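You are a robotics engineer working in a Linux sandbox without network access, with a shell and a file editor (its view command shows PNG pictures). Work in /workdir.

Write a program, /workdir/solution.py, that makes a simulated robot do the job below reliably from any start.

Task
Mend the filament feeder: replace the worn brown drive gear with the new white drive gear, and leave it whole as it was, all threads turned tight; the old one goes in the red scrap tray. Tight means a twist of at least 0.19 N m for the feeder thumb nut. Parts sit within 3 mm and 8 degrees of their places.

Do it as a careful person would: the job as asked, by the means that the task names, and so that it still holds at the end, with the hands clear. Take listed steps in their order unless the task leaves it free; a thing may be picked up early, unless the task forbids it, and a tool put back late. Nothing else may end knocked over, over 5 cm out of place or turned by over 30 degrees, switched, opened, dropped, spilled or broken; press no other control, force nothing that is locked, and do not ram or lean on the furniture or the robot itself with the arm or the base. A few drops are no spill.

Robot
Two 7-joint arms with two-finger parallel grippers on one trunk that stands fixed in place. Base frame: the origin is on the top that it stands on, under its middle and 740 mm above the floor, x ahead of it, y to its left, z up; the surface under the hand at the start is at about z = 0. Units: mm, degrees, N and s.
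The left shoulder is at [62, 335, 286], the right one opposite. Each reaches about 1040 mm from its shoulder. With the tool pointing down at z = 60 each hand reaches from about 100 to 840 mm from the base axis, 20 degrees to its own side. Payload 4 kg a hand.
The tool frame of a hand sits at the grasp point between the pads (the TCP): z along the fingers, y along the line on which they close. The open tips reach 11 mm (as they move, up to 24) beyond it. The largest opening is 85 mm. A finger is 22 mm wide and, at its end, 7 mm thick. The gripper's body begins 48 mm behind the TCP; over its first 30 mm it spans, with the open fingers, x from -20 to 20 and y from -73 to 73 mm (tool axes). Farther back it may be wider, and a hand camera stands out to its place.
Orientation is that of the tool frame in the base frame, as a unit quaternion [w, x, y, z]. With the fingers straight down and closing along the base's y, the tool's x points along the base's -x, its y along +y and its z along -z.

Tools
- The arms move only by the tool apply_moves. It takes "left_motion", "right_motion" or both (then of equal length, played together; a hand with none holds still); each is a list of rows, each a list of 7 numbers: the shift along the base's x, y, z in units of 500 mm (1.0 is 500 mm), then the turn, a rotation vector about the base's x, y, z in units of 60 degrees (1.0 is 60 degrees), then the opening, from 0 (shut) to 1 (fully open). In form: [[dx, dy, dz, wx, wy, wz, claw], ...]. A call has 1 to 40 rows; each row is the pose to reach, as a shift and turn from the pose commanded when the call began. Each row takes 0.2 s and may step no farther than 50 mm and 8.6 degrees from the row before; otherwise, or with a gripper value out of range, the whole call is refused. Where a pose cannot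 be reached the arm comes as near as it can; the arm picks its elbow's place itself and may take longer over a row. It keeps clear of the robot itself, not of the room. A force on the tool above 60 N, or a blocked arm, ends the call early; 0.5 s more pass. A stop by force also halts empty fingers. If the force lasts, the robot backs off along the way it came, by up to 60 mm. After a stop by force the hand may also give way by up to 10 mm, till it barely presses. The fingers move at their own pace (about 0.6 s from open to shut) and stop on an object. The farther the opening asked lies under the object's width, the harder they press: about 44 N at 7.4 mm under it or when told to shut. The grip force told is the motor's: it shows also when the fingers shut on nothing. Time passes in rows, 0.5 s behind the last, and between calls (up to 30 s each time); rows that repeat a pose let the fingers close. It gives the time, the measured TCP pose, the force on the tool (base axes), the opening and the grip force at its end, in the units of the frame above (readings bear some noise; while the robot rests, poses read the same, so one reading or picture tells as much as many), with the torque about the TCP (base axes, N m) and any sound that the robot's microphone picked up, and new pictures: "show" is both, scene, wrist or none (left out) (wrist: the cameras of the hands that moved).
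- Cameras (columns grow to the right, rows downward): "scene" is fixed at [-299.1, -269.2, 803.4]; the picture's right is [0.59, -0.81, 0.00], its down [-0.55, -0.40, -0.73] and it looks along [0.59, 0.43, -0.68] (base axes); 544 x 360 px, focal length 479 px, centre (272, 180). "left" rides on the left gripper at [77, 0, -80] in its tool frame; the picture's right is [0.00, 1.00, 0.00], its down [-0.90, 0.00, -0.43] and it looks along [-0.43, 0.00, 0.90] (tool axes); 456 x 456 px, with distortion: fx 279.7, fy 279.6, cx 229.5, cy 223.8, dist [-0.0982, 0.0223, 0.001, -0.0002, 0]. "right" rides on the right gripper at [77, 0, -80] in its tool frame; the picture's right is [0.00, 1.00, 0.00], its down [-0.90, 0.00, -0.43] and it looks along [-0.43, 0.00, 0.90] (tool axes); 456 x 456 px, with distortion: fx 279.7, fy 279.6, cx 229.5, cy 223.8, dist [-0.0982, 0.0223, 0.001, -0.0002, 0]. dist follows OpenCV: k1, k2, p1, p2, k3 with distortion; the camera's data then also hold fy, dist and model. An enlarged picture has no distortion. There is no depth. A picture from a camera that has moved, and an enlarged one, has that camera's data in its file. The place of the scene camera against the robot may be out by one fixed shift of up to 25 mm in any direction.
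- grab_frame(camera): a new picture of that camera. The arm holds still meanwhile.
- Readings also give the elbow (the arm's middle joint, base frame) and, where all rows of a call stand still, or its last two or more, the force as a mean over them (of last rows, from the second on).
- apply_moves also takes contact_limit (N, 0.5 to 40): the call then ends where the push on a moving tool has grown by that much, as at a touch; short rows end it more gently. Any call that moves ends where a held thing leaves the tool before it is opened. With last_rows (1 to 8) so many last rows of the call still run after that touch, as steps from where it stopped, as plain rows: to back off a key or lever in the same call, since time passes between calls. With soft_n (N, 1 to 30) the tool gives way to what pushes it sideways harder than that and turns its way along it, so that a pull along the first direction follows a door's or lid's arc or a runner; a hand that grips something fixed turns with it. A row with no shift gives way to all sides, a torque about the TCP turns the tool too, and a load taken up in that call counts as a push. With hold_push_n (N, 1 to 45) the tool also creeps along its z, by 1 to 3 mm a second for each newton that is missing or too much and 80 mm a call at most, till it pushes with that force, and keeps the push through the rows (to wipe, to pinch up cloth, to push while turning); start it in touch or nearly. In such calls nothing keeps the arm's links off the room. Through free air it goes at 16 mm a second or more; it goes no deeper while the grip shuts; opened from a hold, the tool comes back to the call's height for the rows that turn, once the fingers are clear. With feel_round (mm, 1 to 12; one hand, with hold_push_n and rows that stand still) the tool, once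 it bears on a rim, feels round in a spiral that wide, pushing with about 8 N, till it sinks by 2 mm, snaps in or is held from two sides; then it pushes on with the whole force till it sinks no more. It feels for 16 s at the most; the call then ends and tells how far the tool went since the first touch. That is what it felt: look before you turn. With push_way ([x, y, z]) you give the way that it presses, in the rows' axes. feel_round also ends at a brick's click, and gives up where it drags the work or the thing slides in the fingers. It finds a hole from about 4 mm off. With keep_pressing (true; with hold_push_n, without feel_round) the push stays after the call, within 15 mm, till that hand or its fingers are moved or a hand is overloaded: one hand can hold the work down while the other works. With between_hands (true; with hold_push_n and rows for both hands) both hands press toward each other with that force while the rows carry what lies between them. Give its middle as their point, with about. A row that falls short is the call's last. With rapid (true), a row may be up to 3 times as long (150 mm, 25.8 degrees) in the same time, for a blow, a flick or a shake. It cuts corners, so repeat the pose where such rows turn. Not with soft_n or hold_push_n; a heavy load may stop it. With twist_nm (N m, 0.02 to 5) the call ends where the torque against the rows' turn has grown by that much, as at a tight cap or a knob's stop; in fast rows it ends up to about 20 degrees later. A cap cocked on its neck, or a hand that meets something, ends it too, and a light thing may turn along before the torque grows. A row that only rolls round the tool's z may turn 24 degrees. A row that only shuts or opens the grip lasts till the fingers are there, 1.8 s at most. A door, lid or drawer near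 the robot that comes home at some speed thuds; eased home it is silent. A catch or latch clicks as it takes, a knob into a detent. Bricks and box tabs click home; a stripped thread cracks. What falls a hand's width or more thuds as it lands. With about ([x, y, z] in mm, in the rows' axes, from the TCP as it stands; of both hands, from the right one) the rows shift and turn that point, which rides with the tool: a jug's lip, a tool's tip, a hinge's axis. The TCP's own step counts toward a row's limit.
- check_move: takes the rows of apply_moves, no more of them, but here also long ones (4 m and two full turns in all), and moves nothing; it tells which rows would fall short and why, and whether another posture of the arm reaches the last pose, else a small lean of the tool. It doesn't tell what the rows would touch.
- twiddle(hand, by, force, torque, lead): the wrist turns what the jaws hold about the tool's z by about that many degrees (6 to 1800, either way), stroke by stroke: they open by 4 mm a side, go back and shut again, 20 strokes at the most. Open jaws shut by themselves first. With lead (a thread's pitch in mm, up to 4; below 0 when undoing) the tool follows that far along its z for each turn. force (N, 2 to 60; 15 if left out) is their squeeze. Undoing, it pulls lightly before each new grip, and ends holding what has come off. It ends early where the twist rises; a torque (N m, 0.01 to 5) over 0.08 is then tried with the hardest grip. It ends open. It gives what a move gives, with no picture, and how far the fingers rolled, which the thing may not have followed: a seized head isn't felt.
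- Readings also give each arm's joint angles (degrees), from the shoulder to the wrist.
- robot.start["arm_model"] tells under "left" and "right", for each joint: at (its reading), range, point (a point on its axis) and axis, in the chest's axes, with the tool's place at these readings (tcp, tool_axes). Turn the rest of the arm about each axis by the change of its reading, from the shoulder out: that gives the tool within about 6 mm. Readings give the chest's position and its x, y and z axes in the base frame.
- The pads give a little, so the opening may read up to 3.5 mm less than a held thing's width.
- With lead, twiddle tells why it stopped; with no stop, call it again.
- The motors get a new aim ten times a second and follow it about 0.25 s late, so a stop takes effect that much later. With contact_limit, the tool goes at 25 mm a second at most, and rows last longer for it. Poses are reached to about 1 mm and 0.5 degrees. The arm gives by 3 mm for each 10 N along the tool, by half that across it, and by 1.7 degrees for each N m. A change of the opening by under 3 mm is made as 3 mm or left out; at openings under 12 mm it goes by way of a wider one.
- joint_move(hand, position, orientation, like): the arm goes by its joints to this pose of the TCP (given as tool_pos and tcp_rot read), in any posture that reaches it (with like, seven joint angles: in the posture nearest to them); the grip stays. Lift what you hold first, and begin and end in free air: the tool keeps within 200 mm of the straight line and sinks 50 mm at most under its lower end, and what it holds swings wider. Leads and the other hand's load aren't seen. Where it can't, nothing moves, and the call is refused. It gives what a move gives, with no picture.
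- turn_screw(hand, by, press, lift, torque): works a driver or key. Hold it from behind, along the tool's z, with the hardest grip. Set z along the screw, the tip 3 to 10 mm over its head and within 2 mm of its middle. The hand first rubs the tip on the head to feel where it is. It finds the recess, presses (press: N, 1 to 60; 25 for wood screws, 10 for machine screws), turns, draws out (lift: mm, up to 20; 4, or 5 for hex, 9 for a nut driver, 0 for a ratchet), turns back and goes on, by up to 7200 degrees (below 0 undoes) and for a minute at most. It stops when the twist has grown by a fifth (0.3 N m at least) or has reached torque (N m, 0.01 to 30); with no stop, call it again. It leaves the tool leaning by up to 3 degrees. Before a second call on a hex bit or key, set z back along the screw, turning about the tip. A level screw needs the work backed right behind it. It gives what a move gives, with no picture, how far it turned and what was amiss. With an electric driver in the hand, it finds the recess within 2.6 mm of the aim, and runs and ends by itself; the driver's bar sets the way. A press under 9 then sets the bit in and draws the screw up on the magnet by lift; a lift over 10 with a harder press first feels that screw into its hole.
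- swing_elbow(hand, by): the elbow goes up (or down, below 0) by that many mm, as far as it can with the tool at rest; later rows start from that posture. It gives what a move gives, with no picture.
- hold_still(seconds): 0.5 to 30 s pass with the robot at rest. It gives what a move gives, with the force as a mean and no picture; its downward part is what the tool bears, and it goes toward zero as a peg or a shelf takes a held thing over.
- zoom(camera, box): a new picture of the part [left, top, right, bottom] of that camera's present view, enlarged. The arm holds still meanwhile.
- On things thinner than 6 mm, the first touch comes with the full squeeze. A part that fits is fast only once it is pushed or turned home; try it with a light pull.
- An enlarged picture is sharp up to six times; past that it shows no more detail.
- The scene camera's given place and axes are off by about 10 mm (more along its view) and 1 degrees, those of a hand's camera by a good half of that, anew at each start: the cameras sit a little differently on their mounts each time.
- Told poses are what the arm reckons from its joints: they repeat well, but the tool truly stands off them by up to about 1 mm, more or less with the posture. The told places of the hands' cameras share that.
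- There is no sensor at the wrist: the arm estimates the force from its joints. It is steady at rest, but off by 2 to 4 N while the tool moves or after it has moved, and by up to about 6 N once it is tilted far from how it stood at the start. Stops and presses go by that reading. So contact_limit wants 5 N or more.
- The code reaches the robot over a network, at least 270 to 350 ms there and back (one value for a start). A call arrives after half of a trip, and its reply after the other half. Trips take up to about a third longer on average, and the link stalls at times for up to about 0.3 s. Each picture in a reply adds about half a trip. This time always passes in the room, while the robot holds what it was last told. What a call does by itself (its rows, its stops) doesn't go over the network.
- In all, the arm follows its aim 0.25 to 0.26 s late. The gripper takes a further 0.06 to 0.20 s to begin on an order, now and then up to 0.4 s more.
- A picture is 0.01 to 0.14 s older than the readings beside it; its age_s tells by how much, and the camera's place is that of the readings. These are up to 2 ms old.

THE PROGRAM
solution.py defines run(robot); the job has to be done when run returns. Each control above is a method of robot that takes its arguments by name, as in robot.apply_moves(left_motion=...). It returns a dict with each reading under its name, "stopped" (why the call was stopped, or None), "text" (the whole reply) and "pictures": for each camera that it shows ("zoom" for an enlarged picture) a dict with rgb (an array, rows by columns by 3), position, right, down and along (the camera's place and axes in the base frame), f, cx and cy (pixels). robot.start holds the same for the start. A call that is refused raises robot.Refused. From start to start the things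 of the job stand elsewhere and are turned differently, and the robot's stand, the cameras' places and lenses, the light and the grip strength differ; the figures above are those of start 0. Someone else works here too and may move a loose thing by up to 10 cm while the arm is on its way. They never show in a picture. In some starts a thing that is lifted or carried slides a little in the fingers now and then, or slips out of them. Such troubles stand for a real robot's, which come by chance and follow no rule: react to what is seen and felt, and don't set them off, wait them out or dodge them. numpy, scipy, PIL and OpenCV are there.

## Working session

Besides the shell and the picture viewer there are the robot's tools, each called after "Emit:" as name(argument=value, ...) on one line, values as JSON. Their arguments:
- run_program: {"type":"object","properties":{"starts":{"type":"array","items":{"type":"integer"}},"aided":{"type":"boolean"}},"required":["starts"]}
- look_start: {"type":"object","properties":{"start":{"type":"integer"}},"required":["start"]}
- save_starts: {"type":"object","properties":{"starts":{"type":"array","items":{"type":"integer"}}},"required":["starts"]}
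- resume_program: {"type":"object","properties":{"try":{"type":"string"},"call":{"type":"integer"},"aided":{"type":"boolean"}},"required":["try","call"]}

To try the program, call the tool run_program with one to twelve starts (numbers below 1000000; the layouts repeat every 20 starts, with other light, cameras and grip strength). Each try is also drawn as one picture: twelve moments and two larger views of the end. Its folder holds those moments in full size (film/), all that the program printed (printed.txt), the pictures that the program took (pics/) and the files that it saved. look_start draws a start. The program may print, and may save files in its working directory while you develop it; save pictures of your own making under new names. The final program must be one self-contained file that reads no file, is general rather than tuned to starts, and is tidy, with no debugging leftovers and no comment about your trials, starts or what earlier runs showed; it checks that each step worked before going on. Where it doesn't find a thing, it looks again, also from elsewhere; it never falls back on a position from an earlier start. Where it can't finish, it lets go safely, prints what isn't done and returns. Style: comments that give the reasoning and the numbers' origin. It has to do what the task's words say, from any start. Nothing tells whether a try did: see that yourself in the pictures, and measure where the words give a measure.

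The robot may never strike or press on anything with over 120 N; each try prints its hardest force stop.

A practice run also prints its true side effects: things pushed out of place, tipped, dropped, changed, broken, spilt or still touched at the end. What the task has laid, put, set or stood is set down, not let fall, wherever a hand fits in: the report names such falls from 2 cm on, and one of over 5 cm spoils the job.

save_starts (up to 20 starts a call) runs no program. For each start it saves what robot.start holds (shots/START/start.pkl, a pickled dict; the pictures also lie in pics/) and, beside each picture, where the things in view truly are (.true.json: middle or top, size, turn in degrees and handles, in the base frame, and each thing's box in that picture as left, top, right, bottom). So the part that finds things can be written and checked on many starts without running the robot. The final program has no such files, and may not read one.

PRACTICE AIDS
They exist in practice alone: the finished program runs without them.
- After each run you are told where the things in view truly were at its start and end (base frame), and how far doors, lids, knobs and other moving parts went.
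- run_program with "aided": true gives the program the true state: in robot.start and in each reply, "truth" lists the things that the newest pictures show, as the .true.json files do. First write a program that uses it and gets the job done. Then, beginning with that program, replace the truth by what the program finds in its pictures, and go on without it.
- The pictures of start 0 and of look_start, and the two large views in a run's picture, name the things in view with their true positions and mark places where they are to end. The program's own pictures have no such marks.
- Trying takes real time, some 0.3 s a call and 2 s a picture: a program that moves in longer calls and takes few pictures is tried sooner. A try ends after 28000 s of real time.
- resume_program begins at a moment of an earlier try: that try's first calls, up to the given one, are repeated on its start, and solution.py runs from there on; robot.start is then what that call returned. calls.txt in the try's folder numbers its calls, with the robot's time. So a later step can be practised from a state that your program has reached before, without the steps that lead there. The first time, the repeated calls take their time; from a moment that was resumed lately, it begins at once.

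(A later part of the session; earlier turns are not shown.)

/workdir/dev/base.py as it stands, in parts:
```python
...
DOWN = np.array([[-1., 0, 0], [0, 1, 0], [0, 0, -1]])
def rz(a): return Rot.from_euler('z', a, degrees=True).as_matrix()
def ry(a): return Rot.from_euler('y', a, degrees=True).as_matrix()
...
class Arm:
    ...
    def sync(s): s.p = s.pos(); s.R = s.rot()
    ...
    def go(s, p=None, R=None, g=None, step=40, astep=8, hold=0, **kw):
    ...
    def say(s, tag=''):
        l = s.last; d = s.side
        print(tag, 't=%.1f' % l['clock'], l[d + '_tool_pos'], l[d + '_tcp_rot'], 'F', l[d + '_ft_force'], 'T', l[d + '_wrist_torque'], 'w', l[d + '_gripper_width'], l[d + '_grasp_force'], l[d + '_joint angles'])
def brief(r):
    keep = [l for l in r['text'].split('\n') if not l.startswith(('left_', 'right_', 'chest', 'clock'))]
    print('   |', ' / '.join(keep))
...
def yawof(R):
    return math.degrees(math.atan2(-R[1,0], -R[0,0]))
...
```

```bash
cd /workdir; mkdir -p src; cat > src/a_head.py <<'EOF'
import math

import cv2
import numpy as np
from scipy import ndimage
from scipy.optimize import least_squares
from scipy.spatial.transform import Rotation

EOF
cat > src/c_view.py <<'EOF'

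# ---------------------------------------------------------------------------
# Geometry
# ---------------------------------------------------------------------------

def turn(axis, degrees):
    return Rotation.from_euler(axis, degrees, degrees=True).as_matrix()


def from_vector(degrees):
    return Rotation.from_rotvec(degrees, degrees=True).as_matrix()


def wrap(angle, period=360.0):
    return (angle + period / 2) % period - period / 2


def heading(vector):
    return math.degrees(math.atan2(vector[1], vector[0]))


def at_height(point, z):
    return np.array([point[0], point[1], z], float)


def gap(a, b):
    """Level distance of two points."""
    return math.hypot(a[0] - b[0], a[1] - b[1])


class Edges:
    """A wire model: points on a thing's edges, each with its edge's direction."""

    def __init__(self, points, tangents):
        self.points, self.tangents = np.asarray(points, float), np.asarray(tangents, float)

    def __add__(self, other):
        return Edges(np.vstack([self.points, other.points]), np.vstack([self.tangents, other.tangents]))

    def placed(self, position, rotation=np.eye(3)):
        return Edges(self.points @ rotation.T + position, self.tangents @ rotation.T)

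    def only(self, keep):
        return Edges(self.points[keep], self.tangents[keep])


def ring(radius, z, x=0.0, y=0.0, count=40):
    a = np.arange(count) * 2 * math.pi / count
    return Edges(np.c_[x + radius * np.cos(a), y + radius * np.sin(a), np.full(count, z)],
                 np.c_[-np.sin(a), np.cos(a), np.zeros(count)])


def line(start, end, spacing=3.0):
    start, end = np.array(start, float), np.array(end, float)
    length = np.linalg.norm(end - start)
    count = max(1, round(length / spacing))
    share = (np.arange(count) + 0.5) / count
    return Edges(start + share[:, None] * (end - start), np.tile((end - start) / length, (count, 1)))


def frame(length, width, z, spacing=3.0):
    x, y = length / 2, width / 2
    return (line((-x, -y, z), (x, -y, z), spacing) + line((-x, y, z), (x, y, z), spacing)
            + line((-x, -y, z), (-x, y, z), spacing) + line((x, -y, z), (x, y, z), spacing))


# ---------------------------------------------------------------------------
# Pictures
# ---------------------------------------------------------------------------

def sample(image, pixels):
    """Bilinear values at pixel places [..., 2]; zero outside the picture."""
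    flat = pixels.reshape(-1, 2).astype(np.float32)
    count = len(flat)
    flat = np.vstack([flat, np.zeros((-count % 1024, 2), np.float32)]).reshape(-1, 1024, 2)
    values = cv2.remap(image, flat, None, cv2.INTER_LINEAR)
    return values.reshape(-1, *image.shape[2:])[:count].reshape(*pixels.shape[:-1], *image.shape[2:])


class View:
    """A hand camera's picture, with the camera's true place.

    `mount` is the camera's error on its mount, in its own axes: a shift in mm
    and a rotation vector in degrees.
    """

    def __init__(self, picture, mount):
        self.picture = picture
        self.rgb = np.ascontiguousarray(picture['rgb'])
        self.told_axes = np.column_stack([picture['right'], picture['down'], picture['along']])
        self.focal = np.array([picture['f'], picture.get('fy', picture['f'])])
        # The camera data count from a pixel's corner, arrays from its middle.
        self.centre = np.array([picture['cx'], picture['cy']]) - 0.5
        self.lens = picture.get('dist')
        self._tensor = None
        self.remount(mount)

    def remount(self, mount):
        self.axes = self.told_axes @ from_vector(mount[3:6])
        self.position = np.asarray(self.picture['position']) + self.told_axes @ mount[:3]

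    def project(self, points):
        local = (np.asarray(points, float) - self.position) @ self.axes
        flat = local[..., :2] / np.maximum(local[..., 2:], 1.0)
        if self.lens is not None:
            k1, k2, p1, p2, k3 = self.lens
            x, y = flat[..., 0], flat[..., 1]
            r2 = np.minimum(x * x + y * y, 4.0)
            radial = 1 + r2 * (k1 + r2 * (k2 + r2 * k3))
            flat = np.stack([x * radial + 2 * p1 * x * y + p2 * (r2 + 2 * x * x),
                             y * radial + p1 * (r2 + 2 * y * y) + 2 * p2 * x * y], -1)
        return flat * self.focal + self.centre

    def inside(self, pixels, margin=2):
        rows, columns = self.rgb.shape[:2]
        return ((pixels >= margin) & (pixels <= [columns - 1 - margin, rows - 1 - margin])).all(-1)

    def pixel_size(self, point):
        """mm that one pixel spans at this point."""
        return float((np.asarray(point) - self.position) @ self.axes[:, 2]) / self.focal[0]

    def trace(self, edges):
        """Where a wire model lies in the picture, and its normals there."""
        pixels = self.project(edges.points)
        along = self.project(edges.points + 0.1 * edges.tangents) - pixels
        along /= np.linalg.norm(along, axis=1, keepdims=True) + 1e-9
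        return pixels, np.c_[-along[:, 1], along[:, 0]]

    def edge_strength(self, pixels, normals):
        """Colour step across `normals` less the step along them, in grey levels a pixel."""
        if self._tensor is None:
            # The root evens out the contrast of black and of white parts.
            image = cv2.GaussianBlur(16 * np.sqrt(self.rgb.astype(np.float32) + 8), (0, 0), 0.8)
            dx = cv2.Sobel(image, cv2.CV_32F, 1, 0, scale=1 / 8)
            dy = cv2.Sobel(image, cv2.CV_32F, 0, 1, scale=1 / 8)
            self._tensor = np.dstack([(dx * dx).mean(2), (dx * dy).mean(2), (dy * dy).mean(2)])
        xx, xy, yy = np.moveaxis(sample(self._tensor, pixels), -1, 0)
        nx, ny = normals[..., 0], normals[..., 1]
        across = np.maximum(xx * nx * nx + 2 * xy * nx * ny + yy * ny * ny, 0)
        return np.maximum(np.sqrt(across) - np.sqrt(np.maximum(xx + yy - across, 0)), 0)

    def match(self, edges, shifts=np.zeros((1, 3))):
        """How well a wire model lies on edges, from 0 to 1, at each of these shifts."""
        _, normals = self.trace(edges)
        scores = []
        for part in np.array_split(shifts, 1 + len(shifts) // 2000):
            strength = self.edge_strength(self.project(edges.points + part[:, None]), normals)
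            # Saturation keeps a few strong edges from outvoting a whole faint outline.
            scores.append((strength / (strength + 4.0)).mean(1))
        return np.concatenate(scores)

    def search(self, edges, reach):
        """The level shift, within `reach` mm, that lays a wire model best on the picture."""
        step = 1.4 * self.pixel_size(edges.points.mean(0))
        steps = np.arange(-math.ceil(reach / step), math.ceil(reach / step) + 1) * step
        shifts = np.stack(np.meshgrid(steps, steps, [0.0]), -1).reshape(-1, 3)
        scores = self.match(edges, shifts)
        return shifts[scores.argmax()], float(scores.max())

    def nearest_edges(self, edges, window):
        """For each model point the edge within `window` pixels: place, normal and weight."""
        pixels, normals = self.trace(edges)
        offsets = np.arange(-window, window + 0.01, 0.25)
        strength = self.edge_strength(pixels[:, None] + offsets[:, None] * normals[:, None], normals[:, None])
        strength = ndimage.gaussian_filter1d(strength, 1.5, axis=1, mode='nearest')
        best = strength.argmax(1)
        peak = strength[np.arange(len(best)), best]
        found = (best > 0) & (best < len(offsets) - 1) & self.inside(pixels)
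        return pixels + offsets[best, None] * normals, normals, found * peak / (peak + 4.0)


def fit_edges(model, start, spread, windows=(4, 3, 2, 2)):
    """Least-squares fit of wire models to pictures.

    `model(values)` gives a list of (view, edges). `spread` says how far each
    value is likely to lie from `start`; it only holds those values that the
    pictures leave open.
    """
    start = np.array(start, float)
    values = start.copy()
    for window in windows:
        targets = [view.nearest_edges(edges, window) for view, edges in model(values)]

        def misses(trial):
            parts = [weight * ((view.project(edges.points) - place) * normal).sum(1)
                     for (view, edges), (place, normal, weight) in zip(model(trial), targets)]
            return np.concatenate(parts + [(trial - start) / spread])

        values = least_squares(misses, values, loss='soft_l1', f_scale=0.4, max_nfev=12).x
    return values


def colour_mask(rgb, name):
    """Pixels of one of the job's colours. The bounds leave room for a cast of the light."""
    hue, saturation, value = np.moveaxis(cv2.cvtColor(rgb, cv2.COLOR_RGB2HSV).astype(float), -1, 0)
    middle, spread, least = {'red': (-3, 12, 0.5), 'orange': (19, 10, 0.58), 'yellow': (44, 12, 0.5),
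                             'teal': (175, 25, 0.4)}[name]
    return (abs(wrap(2 * hue - middle)) <= spread) & (saturation >= 255 * least) & (value > 45)
EOF
cat > dev/lib.py <<'EOF'
import pickle, glob, os, json
for f in sorted(glob.glob('/workdir/src/*.py')):
    exec(compile(open(f).read(), f, 'exec'))
from PIL import Image
def ortho(v, c, z, half, res, img=None):
    hx, hy = (half, half) if np.isscalar(half) else half
    xs = np.arange(-hx, hx + 1e-6, 1 / res); ys = np.arange(-hy, hy + 1e-6, 1 / res)
    X, Yy = np.meshgrid(xs + c[0], ys + c[1], indexing='ij')
    P = np.stack([X, Yy, np.full_like(X, z)], -1)
    return sample(v.rgb if img is None else img, v.project(P))
def draw(v, edges, k=2, col=(0, 255, 0), im=None):
    if im is None: im = cv2.resize(v.rgb, None, fx=k, fy=k, interpolation=cv2.INTER_CUBIC)
    for p in v.project(edges.points):
        x, y = (p + 0.5) * k - 0.5
        if abs(x) < 1e4 and abs(y) < 1e4: cv2.circle(im, (int(round(x * 16)), int(round(y * 16))), 12, col, -1, cv2.LINE_AA, 4)
    return im
def save(ims, cols, path='/workdir/pics/a.png'):
    h = max(i.shape[0] for i in ims); w = max(i.shape[1] for i in ims)
    m = np.zeros((h * ((len(ims) + cols - 1) // cols), w * cols, 3), np.uint8)
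    for k, i in enumerate(ims):
        if i.ndim == 2: i = np.dstack([i] * 3)
        m[h * (k // cols):h * (k // cols) + i.shape[0], w * (k % cols):w * (k % cols) + i.shape[1]] = i
    Image.fromarray(m).save(path)
def loadpic(path):
    p = json.load(open(path.replace('.png', '.json'))); p['rgb'] = np.array(Image.open(path).convert('RGB')); return p
def truthof(d, name): return [t for t in d['truth'].values() if name in t['name'] and 'centre' in t][0]
EOF
cat > dev/c1.py <<'EOF'
exec(open('/workdir/dev/lib.py').read())
M0 = frame(168, 40, 79) + ring(4.5, 79, -20, count=24) + ring(15.3, 103, 20) + ring(12, 93, 72) + ring(12, 93, -72)
def cal(d, M=M0, verbose=True):
    c = truthof(d, 'cover')['centre']
    views = [View(p, np.zeros(6)) for p in d['cal']]
    base = M.placed([c[0], c[1], 0], turn('z', 90))
    obs = []
    for v in views:
        s, sc = v.search(base, 18); obs.append(v.project(base.points + s))
    def res(x):
        E = M.placed([x[6], x[7], 0], turn('z', x[8])); out = []
        for v, o in zip(views, obs):
            v.remount(x); out.append((v.project(E.points[::10]) - o[::10]).ravel() / 3)
        return np.concatenate(out + [x[:6] / [6, 6, 6, .6, .6, .6]])
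    x = least_squares(res, [0] * 6 + [c[0], c[1], 90], loss='soft_l1').x
    def model(x):
        E = M.placed([x[6], x[7], 0], turn('z', x[8]))
        for v in views: v.remount(x)
        return [(v, E) for v in views]
    x = fit_edges(model, x, np.array([6, 6, 6, 1, 1, 1, 9, 9, 5]), (10, 7, 5, 4, 3, 2))
    m = model(x)
    if verbose: print(c, np.round(x, 2), [round(float(v.match(E)[0]), 2) for v, E in m])
    return x, views
if __name__ == '__main__':
    for f in sorted(glob.glob('runs/013_*/data.pkl')):
        d = pickle.load(open(f, 'rb')); x, views = cal(d)
        if 'start14' in f:
            save([ortho(views[k], x[6:8], z, (60, 110), 4) for k, z in ((1, 79), (4, 79), (5, 4), (6, 4))], 2)
EOF
time python3 dev/c1.py
```

```text
[235.0, 150.0, 80.0] [-1.3500e+00 -9.1000e-01 -3.9500e+00 -1.0100e+00 -2.0000e-01 -8.0000e-02
  2.3561e+02  1.5077e+02  8.9690e+01] [0.66, 0.63, 0.59, 0.61, 0.66, 0.69, 0.64]
[185.0, 150.0, 80.0] [-2.540e+00  7.000e-01  5.420e+00 -1.700e-01  3.300e-01 -3.900e-01
  1.855e+02  1.507e+02  9.072e+01] [0.66, 0.62, 0.57, 0.59, 0.65, 0.67, 0.63]
[235.0, 150.0, 80.0] [-2.3600e+00  4.7800e+00 -1.7500e+00 -3.4000e-01  4.1000e-01  1.9000e-01
  2.3604e+02  1.5019e+02  9.0060e+01] [0.67, 0.62, 0.62, 0.61, 0.64, 0.69, 0.65]
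[185.0, 200.0, 80.0] [-5.9300e+00 -3.1100e+00 -6.8000e-01 -2.8000e-01  3.0000e-02 -2.1000e-01
  1.8405e+02  2.0066e+02  9.0660e+01] [0.65, 0.61, 0.54, 0.57, 0.64, 0.67, 0.61]
[185.0, 50.0, 80.0] [ 6.5000e-01 -8.3000e-01  4.5300e+00  3.8000e-01  1.0000e-01  5.0000e-02
  1.8474e+02  4.9310e+01  8.9820e+01] [0.66, 0.61, 0.58, 0.58, 0.64, 0.66, 0.64]
[235.0, 200.0, 80.0] [-1.3000e+00 -3.8300e+00 -5.0000e-01 -1.9000e-01  2.2000e-01 -7.0000e-02
  2.3543e+02  1.9917e+02  8.9350e+01] [0.65, 0.64, 0.63, 0.61, 0.59, 0.44, 0.42]
[135.0, 50.0, 80.0] [-1.9700e+00 -7.5000e-01  1.6160e+01 -4.4000e-01  2.2000e-01  7.0000e-02
  1.3476e+02  4.9860e+01  9.0430e+01] [0.63, 0.59, 0.56, 0.55, 0.6, 0.63, 0.61]
[235.0, 100.0, 80.0] [-8.8000e-01 -4.2000e-01  4.3600e+00  2.2000e-01 -6.1000e-01 -2.8000e-01
  2.3467e+02  1.0054e+02  8.9880e+01] [0.65, 0.6, 0.57, 0.58, 0.63, 0.66, 0.62]
real	0m6.752s
user	0m7.780s
sys	0m0.591s
```

View /workdir/pics/a.png

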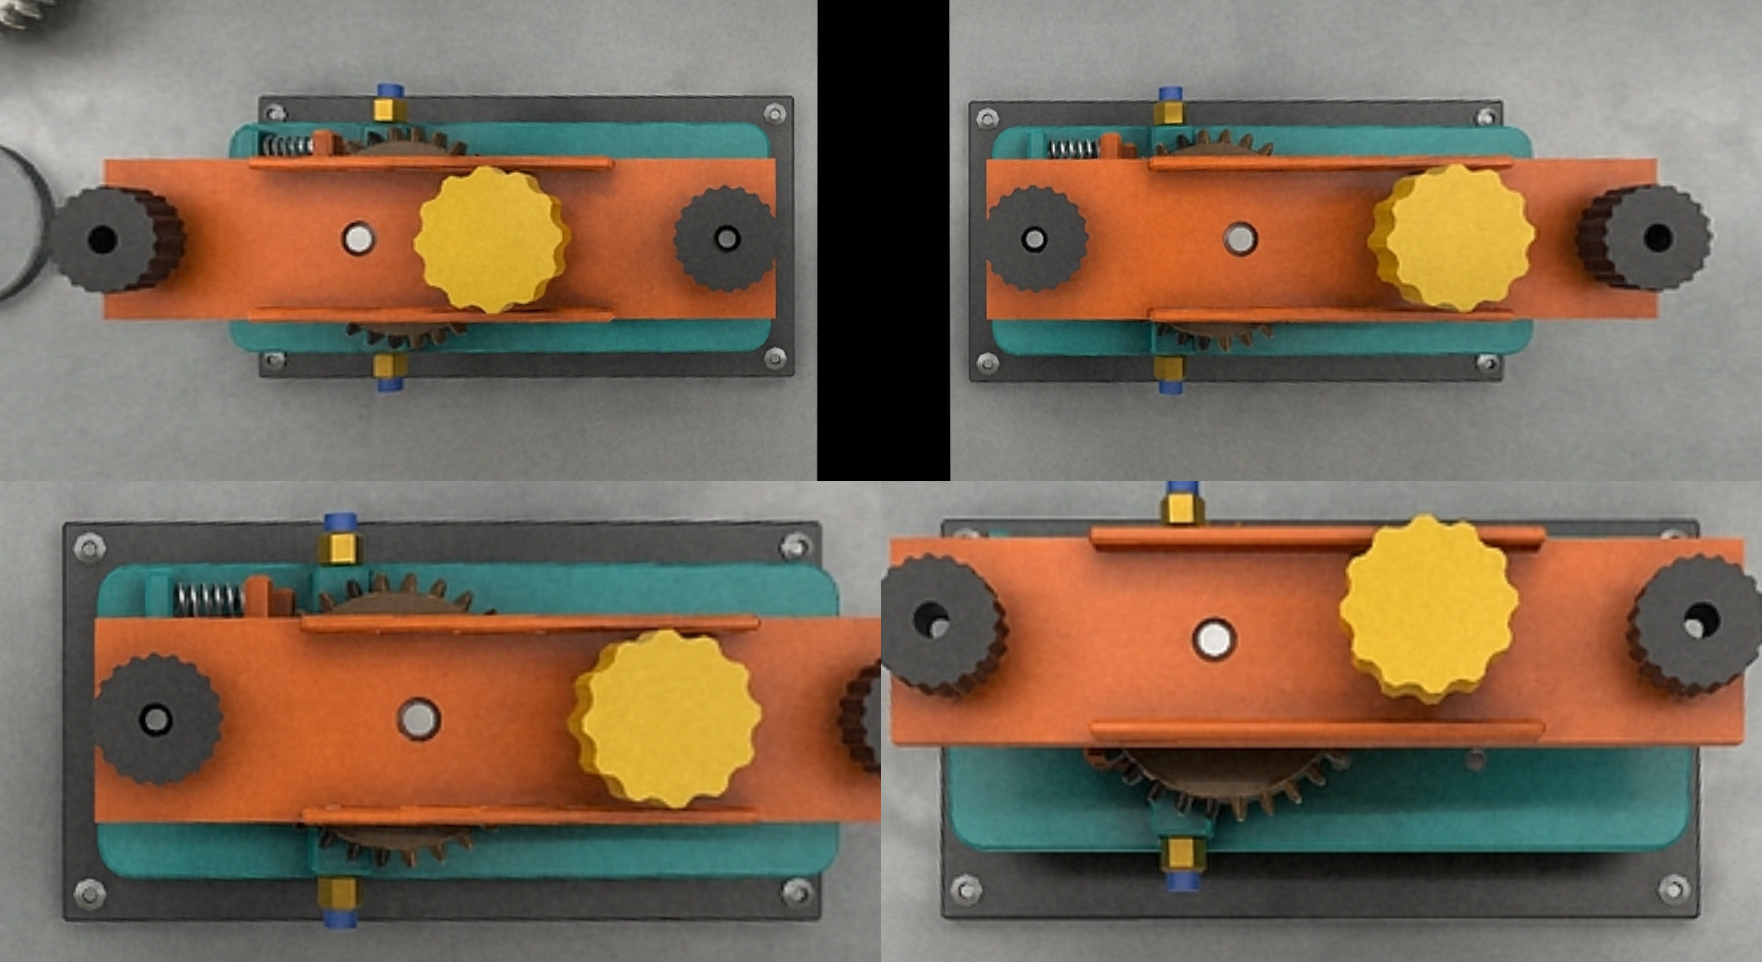

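```bash
cd /workdir; cat > dev/e13.py <<'EOF'
import pickle
def pose(b, lean=0): return rz(b - 180) @ ry(-lean) @ DOWN
def run(robot):
    R = Arm(robot, 'right'); R.g = 0.5
    R.go([185, 200, 200], pose(90)); R.sync()
    data = {'truth': {}, 'cal': []}
    for u, z, b in ((0, 260, 90), (60, 175, 85), (60, 175, 10), (0, 175, -75), (-60, 175, 10), (-60, 175, 100), (0, 260, -75)):
        R.go([185, 200 + u, z], pose((b + yawof(R.R) + 180) / 2 if 0 else b), g=1)
        h = 165 if z < 200 else 120
        yc = 224 if z < 200 else 165
        r = robot.zoom(camera='right', box=[229 - h, yc - h, 229 + h, yc + h]); data['cal'].append(r['pictures']['zoom'])
        for t in r['truth']: data['truth'][t['name'] + str(t.get('centre'))] = t
    pickle.dump(data, open('data.pkl', 'wb'))
    R.go([185, 272, 150], pose(60), g=0.5); R.sync()
    R.go([185, 272, 106.5], pose(60), step=15)
    for tq in (0.35, 0.45, 0.6, 1.0, 2.0):
        r = robot.twiddle(hand='right', by=200, force=15, lead=1.0, torque=tq)
        R.last = r; R.sync(); R.say('tw %.2f' % tq); brief(r)
        print([t['yaw'] for t in robot.grab_frame(camera='right')['truth'] if 'nut' in t['name'] and t['centre'][2] > 50])
EOF
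cat dev/base.py dev/e13.py > solution.py
```

```text
(no output)
```

Emit:
resume_program(try="009_start0", call=213, aided=true)

```text
start 0: the program ran to its end; ended at 1090 s after 27 calls; force stops 0; side effects: none; picture: runs/015_start0/film.png
truly, at the start (base frame, mm): new white drive gear middle [273.0, 76.0, 16.0], turned 160.0 degrees; orange gear cover middle [185.0, 200.0, 80.0], turned -90.0 degrees; feeder thumb nut middle [185.0, 272.0, 86.0], turned -90.0 degrees; feeder thumb nut middle [185.0, 128.0, 86.0], turned -90.0 degrees; yellow feed wheel middle [185.0, 220.0, 94.0], turned -90.0 degrees; worn brown drive gear middle [185.0, 180.0, 50.0], turned -90.0 degrees; red scrap tray inside top [300.0, -200.0, 4.0], turned -90.0 degrees; leaflet middle [496.0, 242.0, 133.0], turned -100.0 degrees; gear peg middle [180.0, 0.0, 9.0], turned -90.0 degrees; red scrap tray middle [300.0, -200.0, 14.0], turned -90.0 degrees
truly, at the end (base frame, mm): new white drive gear middle [185.0, 180.0, 50.0], turned 160.0 degrees; orange gear cover middle [185.0, 199.0, 80.0], turned -90.0 degrees; feeder thumb nut middle [185.0, 272.0, 86.0], turned -7.0 degrees; feeder thumb nut middle [218.0, -80.0, 7.0], turned -93.0 degrees; yellow feed wheel middle [185.0, 220.0, 94.0], turned -92.0 degrees; worn brown drive gear middle [300.0, -201.0, 20.0], turned -90.0 degrees; red scrap tray inside top [300.0, -200.0, 4.0], turned -90.0 degrees; gear peg middle [180.0, 0.0, 9.0], turned -90.0 degrees; leaflet middle [496.0, 242.0, 133.0], turned -100.0 degrees
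tw 0.35 t=978.9 [185.1, 272.2, 106.0] [0.0, 0.871, 0.492, 0.001] F [0.5, -2.1, -1.3] T [0.19, 0.16, 0.14] w 37.6 0.0 [60.1, 58.9, -44.3, 62.3, 39.0, 72.3, -41.7]
   | fingers rolled: 2.0 / strokes: 2 / stopped: the twist at the wrist rose to the torque asked for
[14.0]
tw 0.45 t=992.4 [185.0, 272.0, 105.9] [-0.001, 0.949, 0.317, 0.0] F [1.2, -0.6, -0.6] T [-0.07, 0.37, 0.06] w 37.2 0.2 [61.9, 57.4, -38.9, 62.4, 34.1, 70.5, -61.1]
   | fingers rolled: 17.0 / strokes: 2 / stopped: the twist at the wrist rose to the torque asked for
[6.0]
tw 0.60 t=1015.3 [184.4, 271.5, 104.2] [0.001, 0.988, 0.152, 0.0] F [0.3, -0.9, -1.2] T [-0.01, 0.14, 0.11] w 37.2 0.0 [73.5, 52.3, -10.4, 63.1, 9.0, 65.4, -66.2]
   | fingers rolled: 200.0 / strokes: 3
[1.0]
tw 1.00 t=1055.1 [185.6, 271.3, 102.9] [0.0, 1.0, -0.029, 0.001] F [0.0, -1.6, -1.2] T [0.16, -0.01, 0.14] w 36.4 0.2 [79.0, 51.6, 2.0, 63.7, -1.6, 64.7, -80.5]
   | fingers rolled: 200.0 / strokes: 6
[-4.0]
tw 2.00 t=1089.3 [184.7, 271.8, 103.2] [0.002, 0.862, 0.506, 0.001] F [-0.3, -1.2, -1.1] T [0.2, -0.03, 0.02] w 37.2 0.0 [72.7, 52.6, -12.4, 63.0, 11.0, 65.5, -24.2]
   | fingers rolled: 100.0 / strokes: 5 / stopped: it turns too hard, or the strokes slip, at about 0.69 N m
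[-7.0]
```

```bash
cd /workdir; ls; ls src dev runs; cat src/a_head.py; cat src/c_view.py
```

```text
dev
pics
runs
shots
solution.py
src
start0
dev:
base.py
c1.py
e1.py
e10.py
e11.py
e12.py
e13.py
e2.py
e3.py
e4.py
e5.py
e6.py
e7.py
e8.py
e9.py
lib.py
mont.py

runs:
002_start0
003_start0
004_start0
005_start0
006_start0
007_start0
008_start0
009_start0
010_start0
011_start11
012_start12
012_start14
012_start5
013_start11
013_start12
013_start14
013_start17
013_start18
013_start2
013_start5
013_start8
014_start1
014_start10
014_start13
014_start19
014_start3
014_start6
014_start7
014_start9
015_start0

src:
a_head.py
c_view.py
import math

import cv2
import numpy as np
from scipy import ndimage
from scipy.optimize import least_squares
from scipy.spatial.transform import Rotation


# ---------------------------------------------------------------------------
# Geometry
# ---------------------------------------------------------------------------

def turn(axis, degrees):
    return Rotation.from_euler(axis, degrees, degrees=True).as_matrix()


def from_vector(degrees):
    return Rotation.from_rotvec(degrees, degrees=True).as_matrix()


def wrap(angle, period=360.0):
    return (angle + period / 2) % period - period / 2


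def heading(vector):
    return math.degrees(math.atan2(vector[1], vector[0]))


def at_height(point, z):
    return np.array([point[0], point[1], z], float)


def gap(a, b):
    """Level distance of two points."""
    return math.hypot(a[0] - b[0], a[1] - b[1])


class Edges:
    """A wire model: points on a thing's edges, each with its edge's direction."""

    def __init__(self, points, tangents):
        self.points, self.tangents = np.asarray(points, float), np.asarray(tangents, float)

    def __add__(self, other):
        return Edges(np.vstack([self.points, other.points]), np.vstack([self.tangents, other.tangents]))

    def placed(self, position, rotation=np.eye(3)):
        return Edges(self.points @ rotation.T + position, self.tangents @ rotation.T)

    def only(self, keep):
        return Edges(self.points[keep], self.tangents[keep])


def ring(radius, z, x=0.0, y=0.0, count=40):
    a = np.arange(count) * 2 * math.pi / count
    return Edges(np.c_[x + radius * np.cos(a), y + radius * np.sin(a), np.full(count, z)],
                 np.c_[-np.sin(a), np.cos(a), np.zeros(count)])


def line(start, end, spacing=3.0):
    start, end = np.array(start, float), np.array(end, float)
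    length = np.linalg.norm(end - start)
    count = max(1, round(length / spacing))
    share = (np.arange(count) + 0.5) / count
    return Edges(start + share[:, None] * (end - start), np.tile((end - start) / length, (count, 1)))


def frame(length, width, z, spacing=3.0):
    x, y = length / 2, width / 2
    return (line((-x, -y, z), (x, -y, z), spacing) + line((-x, y, z), (x, y, z), spacing)
            + line((-x, -y, z), (-x, y, z), spacing) + line((x, -y, z), (x, y, z), spacing))


# ---------------------------------------------------------------------------
# Pictures
# ---------------------------------------------------------------------------

def sample(image, pixels):
    """Bilinear values at pixel places [..., 2]; zero outside the picture."""
    flat = pixels.reshape(-1, 2).astype(np.float32)
    count = len(flat)
    flat = np.vstack([flat, np.zeros((-count % 1024, 2), np.float32)]).reshape(-1, 1024, 2)
    values = cv2.remap(image, flat, None, cv2.INTER_LINEAR)
    return values.reshape(-1, *image.shape[2:])[:count].reshape(*pixels.shape[:-1], *image.shape[2:])


class View:
    """A hand camera's picture, with the camera's true place.

    `mount` is the camera's error on its mount, in its own axes: a shift in mm
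    and a rotation vector in degrees.
    """

    def __init__(self, picture, mount):
        self.picture = picture
        self.rgb = np.ascontiguousarray(picture['rgb'])
        self.told_axes = np.column_stack([picture['right'], picture['down'], picture['along']])
        self.focal = np.array([picture['f'], picture.get('fy', picture['f'])])
        # The camera data count from a pixel's corner, arrays from its middle.
        self.centre = np.array([picture['cx'], picture['cy']]) - 0.5
        self.lens = picture.get('dist')
        self._tensor = None
        self.remount(mount)

    def remount(self, mount):
        self.axes = self.told_axes @ from_vector(mount[3:6])
        self.position = np.asarray(self.picture['position']) + self.told_axes @ mount[:3]

    def project(self, points):
        local = (np.asarray(points, float) - self.position) @ self.axes
        flat = local[..., :2] / np.maximum(local[..., 2:], 1.0)
        if self.lens is not None:
            k1, k2, p1, p2, k3 = self.lens
            x, y = flat[..., 0], flat[..., 1]
            r2 = np.minimum(x * x + y * y, 4.0)
            radial = 1 + r2 * (k1 + r2 * (k2 + r2 * k3))
            flat = np.stack([x * radial + 2 * p1 * x * y + p2 * (r2 + 2 * x * x),
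                             y * radial + p1 * (r2 + 2 * y * y) + 2 * p2 * x * y], -1)
        return flat * self.focal + self.centre

    def inside(self, pixels, margin=2):
        rows, columns = self.rgb.shape[:2]
        return ((pixels >= margin) & (pixels <= [columns - 1 - margin, rows - 1 - margin])).all(-1)

    def pixel_size(self, point):
        """mm that one pixel spans at this point."""
        return float((np.asarray(point) - self.position) @ self.axes[:, 2]) / self.focal[0]

    def trace(self, edges):
        """Where a wire model lies in the picture, and its normals there."""
        pixels = self.project(edges.points)
        along = self.project(edges.points + 0.1 * edges.tangents) - pixels
        along /= np.linalg.norm(along, axis=1, keepdims=True) + 1e-9
        return pixels, np.c_[-along[:, 1], along[:, 0]]

    def edge_strength(self, pixels, normals):
        """Colour step across `normals` less the step along them, in grey levels a pixel."""
        if self._tensor is None:
            # The root evens out the contrast of black and of white parts.
            image = cv2.GaussianBlur(16 * np.sqrt(self.rgb.astype(np.float32) + 8), (0, 0), 0.8)
            dx = cv2.Sobel(image, cv2.CV_32F, 1, 0, scale=1 / 8)
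            dy = cv2.Sobel(image, cv2.CV_32F, 0, 1, scale=1 / 8)
            self._tensor = np.dstack([(dx * dx).mean(2), (dx * dy).mean(2), (dy * dy).mean(2)])
        xx, xy, yy = np.moveaxis(sample(self._tensor, pixels), -1, 0)
        nx, ny = normals[..., 0], normals[..., 1]
        across = np.maximum(xx * nx * nx + 2 * xy * nx * ny + yy * ny * ny, 0)
        return np.maximum(np.sqrt(across) - np.sqrt(np.maximum(xx + yy - across, 0)), 0)

    def match(self, edges, shifts=np.zeros((1, 3))):
        """How well a wire model lies on edges, from 0 to 1, at each of these shifts."""
        _, normals = self.trace(edges)
        scores = []
        for part in np.array_split(shifts, 1 + len(shifts) // 2000):
            strength = self.edge_strength(self.project(edges.points + part[:, None]), normals)
            # Saturation keeps a few strong edges from outvoting a whole faint outline.
            scores.append((strength / (strength + 4.0)).mean(1))
        return np.concatenate(scores)

    def search(self, edges, reach):
        """The level shift, within `reach` mm, that lays a wire model best on the picture."""
        step = 1.4 * self.pixel_size(edges.points.mean(0))
        steps = np.arange(-math.ceil(reach / step), math.ceil(reach / step) + 1) * step
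        shifts = np.stack(np.meshgrid(steps, steps, [0.0]), -1).reshape(-1, 3)
        scores = self.match(edges, shifts)
        return shifts[scores.argmax()], float(scores.max())

    def nearest_edges(self, edges, window):
        """For each model point the edge within `window` pixels: place, normal and weight."""
        pixels, normals = self.trace(edges)
        offsets = np.arange(-window, window + 0.01, 0.25)
        strength = self.edge_strength(pixels[:, None] + offsets[:, None] * normals[:, None], normals[:, None])
        strength = ndimage.gaussian_filter1d(strength, 1.5, axis=1, mode='nearest')
        best = strength.argmax(1)
        peak = strength[np.arange(len(best)), best]
        found = (best > 0) & (best < len(offsets) - 1) & self.inside(pixels)
        return pixels + offsets[best, None] * normals, normals, found * peak / (peak + 4.0)


def fit_edges(model, start, spread, windows=(4, 3, 2, 2)):
    """Least-squares fit of wire models to pictures.

    `model(values)` gives a list of (view, edges). `spread` says how far each
    value is likely to lie from `start`; it only holds those values that the
    pictures leave open.
    """
    start = np.array(start, float)
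    values = start.copy()
    for window in windows:
        targets = [view.nearest_edges(edges, window) for view, edges in model(values)]

        def misses(trial):
            parts = [weight * ((view.project(edges.points) - place) * normal).sum(1)
                     for (view, edges), (place, normal, weight) in zip(model(trial), targets)]
            return np.concatenate(parts + [(trial - start) / spread])

        values = least_squares(misses, values, loss='soft_l1', f_scale=0.4, max_nfev=12).x
    return values


def colour_mask(rgb, name):
    """Pixels of one of the job's colours. The bounds leave room for a cast of the light."""
    hue, saturation, value = np.moveaxis(cv2.cvtColor(rgb, cv2.COLOR_RGB2HSV).astype(float), -1, 0)
    middle, spread, least = {'red': (-3, 12, 0.5), 'orange': (19, 10, 0.58), 'yellow': (44, 12, 0.5),
                             'teal': (175, 25, 0.4)}[name]
    return (abs(wrap(2 * hue - middle)) <= spread) & (saturation >= 255 * least) & (value > 45)
```

```bash
cd /workdir; cat dev/lib.py; cat dev/c1.py; cat dev/base.py; cat dev/mont.py
```

```text
import pickle, glob, os, json
for f in sorted(glob.glob('/workdir/src/*.py')):
    exec(compile(open(f).read(), f, 'exec'))
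from PIL import Image
def ortho(v, c, z, half, res, img=None):
    hx, hy = (half, half) if np.isscalar(half) else half
    xs = np.arange(-hx, hx + 1e-6, 1 / res); ys = np.arange(-hy, hy + 1e-6, 1 / res)
    X, Yy = np.meshgrid(xs + c[0], ys + c[1], indexing='ij')
    P = np.stack([X, Yy, np.full_like(X, z)], -1)
    return sample(v.rgb if img is None else img, v.project(P))
def draw(v, edges, k=2, col=(0, 255, 0), im=None):
    if im is None: im = cv2.resize(v.rgb, None, fx=k, fy=k, interpolation=cv2.INTER_CUBIC)
    for p in v.project(edges.points):
        x, y = (p + 0.5) * k - 0.5
        if abs(x) < 1e4 and abs(y) < 1e4: cv2.circle(im, (int(round(x * 16)), int(round(y * 16))), 12, col, -1, cv2.LINE_AA, 4)
    return im
def save(ims, cols, path='/workdir/pics/a.png'):
    h = max(i.shape[0] for i in ims); w = max(i.shape[1] for i in ims)
    m = np.zeros((h * ((len(ims) + cols - 1) // cols), w * cols, 3), np.uint8)
    for k, i in enumerate(ims):
        if i.ndim == 2: i = np.dstack([i] * 3)
        m[h * (k // cols):h * (k // cols) + i.shape[0], w * (k % cols):w * (k % cols) + i.shape[1]] = i
    Image.fromarray(m).save(path)
def loadpic(path):
    p = json.load(open(path.replace('.png', '.json'))); p['rgb'] = np.array(Image.open(path).convert('RGB')); return p
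def truthof(d, name): return [t for t in d['truth'].values() if name in t['name'] and 'centre' in t][0]
exec(open('/workdir/dev/lib.py').read())
M0 = frame(168, 40, 79) + ring(4.5, 79, -20, count=24) + ring(15.3, 103, 20) + ring(12, 93, 72) + ring(12, 93, -72)
def cal(d, M=M0, verbose=True):
    c = truthof(d, 'cover')['centre']
    views = [View(p, np.zeros(6)) for p in d['cal']]
    base = M.placed([c[0], c[1], 0], turn('z', 90))
    obs = []
    for v in views:
        s, sc = v.search(base, 18); obs.append(v.project(base.points + s))
    def res(x):
        E = M.placed([x[6], x[7], 0], turn('z', x[8])); out = []
        for v, o in zip(views, obs):
            v.remount(x); out.append((v.project(E.points[::10]) - o[::10]).ravel() / 3)
        return np.concatenate(out + [x[:6] / [6, 6, 6, .6, .6, .6]])
    x = least_squares(res, [0] * 6 + [c[0], c[1], 90], loss='soft_l1').x
    def model(x):
        E = M.placed([x[6], x[7], 0], turn('z', x[8]))
        for v in views: v.remount(x)
        return [(v, E) for v in views]
    x = fit_edges(model, x, np.array([6, 6, 6, 1, 1, 1, 9, 9, 5]), (10, 7, 5, 4, 3, 2))
    m = model(x)
    if verbose: print(c, np.round(x, 2), [round(float(v.match(E)[0]), 2) for v, E in m])
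    return x, views
if __name__ == '__main__':
    for f in sorted(glob.glob('runs/013_*/data.pkl')):
        d = pickle.load(open(f, 'rb')); x, views = cal(d)
        if 'start14' in f:
            save([ortho(views[k], x[6:8], z, (60, 110), 4) for k, z in ((1, 79), (4, 79), (5, 4), (6, 4))], 2)
import math
import numpy as np
import cv2
from scipy.spatial.transform import Rotation as Rot

DOWN = np.array([[-1., 0, 0], [0, 1, 0], [0, 0, -1]])
def rz(a): return Rot.from_euler('z', a, degrees=True).as_matrix()
def ry(a): return Rot.from_euler('y', a, degrees=True).as_matrix()
def rx(a): return Rot.from_euler('x', a, degrees=True).as_matrix()
def q2m(q): return Rot.from_quat([q[1], q[2], q[3], q[0]]).as_matrix()
def m2q(m):
    q = Rot.from_matrix(m).as_quat(); return [q[3], q[0], q[1], q[2]]

class Arm:
    def __init__(s, robot, side):
        s.r = robot; s.side = side
        s.last = robot.start
        s.p = np.array(robot.start[side + '_tool_pos'], float)
        s.R = q2m(robot.start[side + '_tcp_rot'])
        s.g = 1.0
    def pos(s): return np.array(s.last[s.side + '_tool_pos'], float)
    def rot(s): return q2m(s.last[s.side + '_tcp_rot'])
    def sync(s): s.p = s.pos(); s.R = s.rot()
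    def rows(s, p, R, g, step=40, astep=8, hold=0):
        d = np.array(p, float) - s.p
        w = Rot.from_matrix(R @ s.R.T).as_rotvec(degrees=True)
        n = max(1, int(math.ceil(max(np.linalg.norm(d) / step, np.linalg.norm(w) / astep))))
        out = [list(d * k / n / 500) + list(w * k / n / 60) + [g] for k in range(1, n + 1)]
        return out + [out[-1]] * hold
    def go(s, p=None, R=None, g=None, step=40, astep=8, hold=0, **kw):
        p = s.p if p is None else np.array(p, float)
        R = s.R if R is None else R
        g = s.g if g is None else g
        rows = s.rows(p, R, g, step, astep, hold)
        rows = [[float(a) for a in r] for r in rows]
        s.last = s.r.apply_moves(**{s.side + '_motion': rows}, **kw)
        s.p, s.R, s.g = p, R, g
        if s.last['stopped']:
            s.sync(); 'changed by as much' in s.last['stopped'] or print('STOP', s.last['stopped'])
        return s.last
    def say(s, tag=''):
        l = s.last; d = s.side
        print(tag, 't=%.1f' % l['clock'], l[d + '_tool_pos'], l[d + '_tcp_rot'], 'F', l[d + '_ft_force'], 'T', l[d + '_wrist_torque'], 'w', l[d + '_gripper_width'], l[d + '_grasp_force'], l[d + '_joint angles'])
def brief(r):
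    keep = [l for l in r['text'].split('\n') if not l.startswith(('left_', 'right_', 'chest', 'clock'))]
    print('   |', ' / '.join(keep))
def tr(r, *names):
    for t in r.get('truth', []):
        if any(n in t['name'] for n in names): print('   T', t['name'], t.get('centre'), t.get('size'), t.get('yaw'), t.get('tilt'), t.get('foot_top_z'))
def yawof(R):
    return math.degrees(math.atan2(-R[1,0], -R[0,0]))
def Y(a): return rz(a) @ DOWN
CAM = np.array([77., 0, -80])
def look(A, target, dist, a, tilt, zoomw=None, g=1.0):
    """camera at side a (as yaw), leaning tilt degrees from vertical"""
    Rm = rz(a) @ ry(25.5 - tilt) @ DOWN
    al = Rm @ np.array([-0.43, 0, 0.903])
    p = np.array(target) - dist * al - Rm @ CAM
    A.go(p, Rm, g=g); A.say('look')
    if zoomw: return A.r.zoom(camera=A.side, box=[228 - zoomw, 224 - zoomw, 228 + zoomw, 224 + zoomw])
import sys
from PIL import Image
def mont(files, out, cols=2, scale=1.0, rot=0):
    ims=[Image.open(f).convert('RGB') for f in files]
    if rot: ims=[i.rotate(rot,expand=True) for i in ims]
    ims=[i.resize((int(i.width*scale),int(i.height*scale)),Image.LANCZOS) for i in ims]
    w=max(i.width for i in ims);h=max(i.height for i in ims)
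    rows=(len(ims)+cols-1)//cols
    m=Image.new('RGB',(w*cols,h*rows))
    for k,i in enumerate(ims): m.paste(i,(w*(k%cols),h*(k//cols)))
    m.save(out)
if __name__=='__main__':
    out,cols,scale,rot=sys.argv[1:5]
    mont(sys.argv[5:],out,int(cols),float(scale),int(rot))
```

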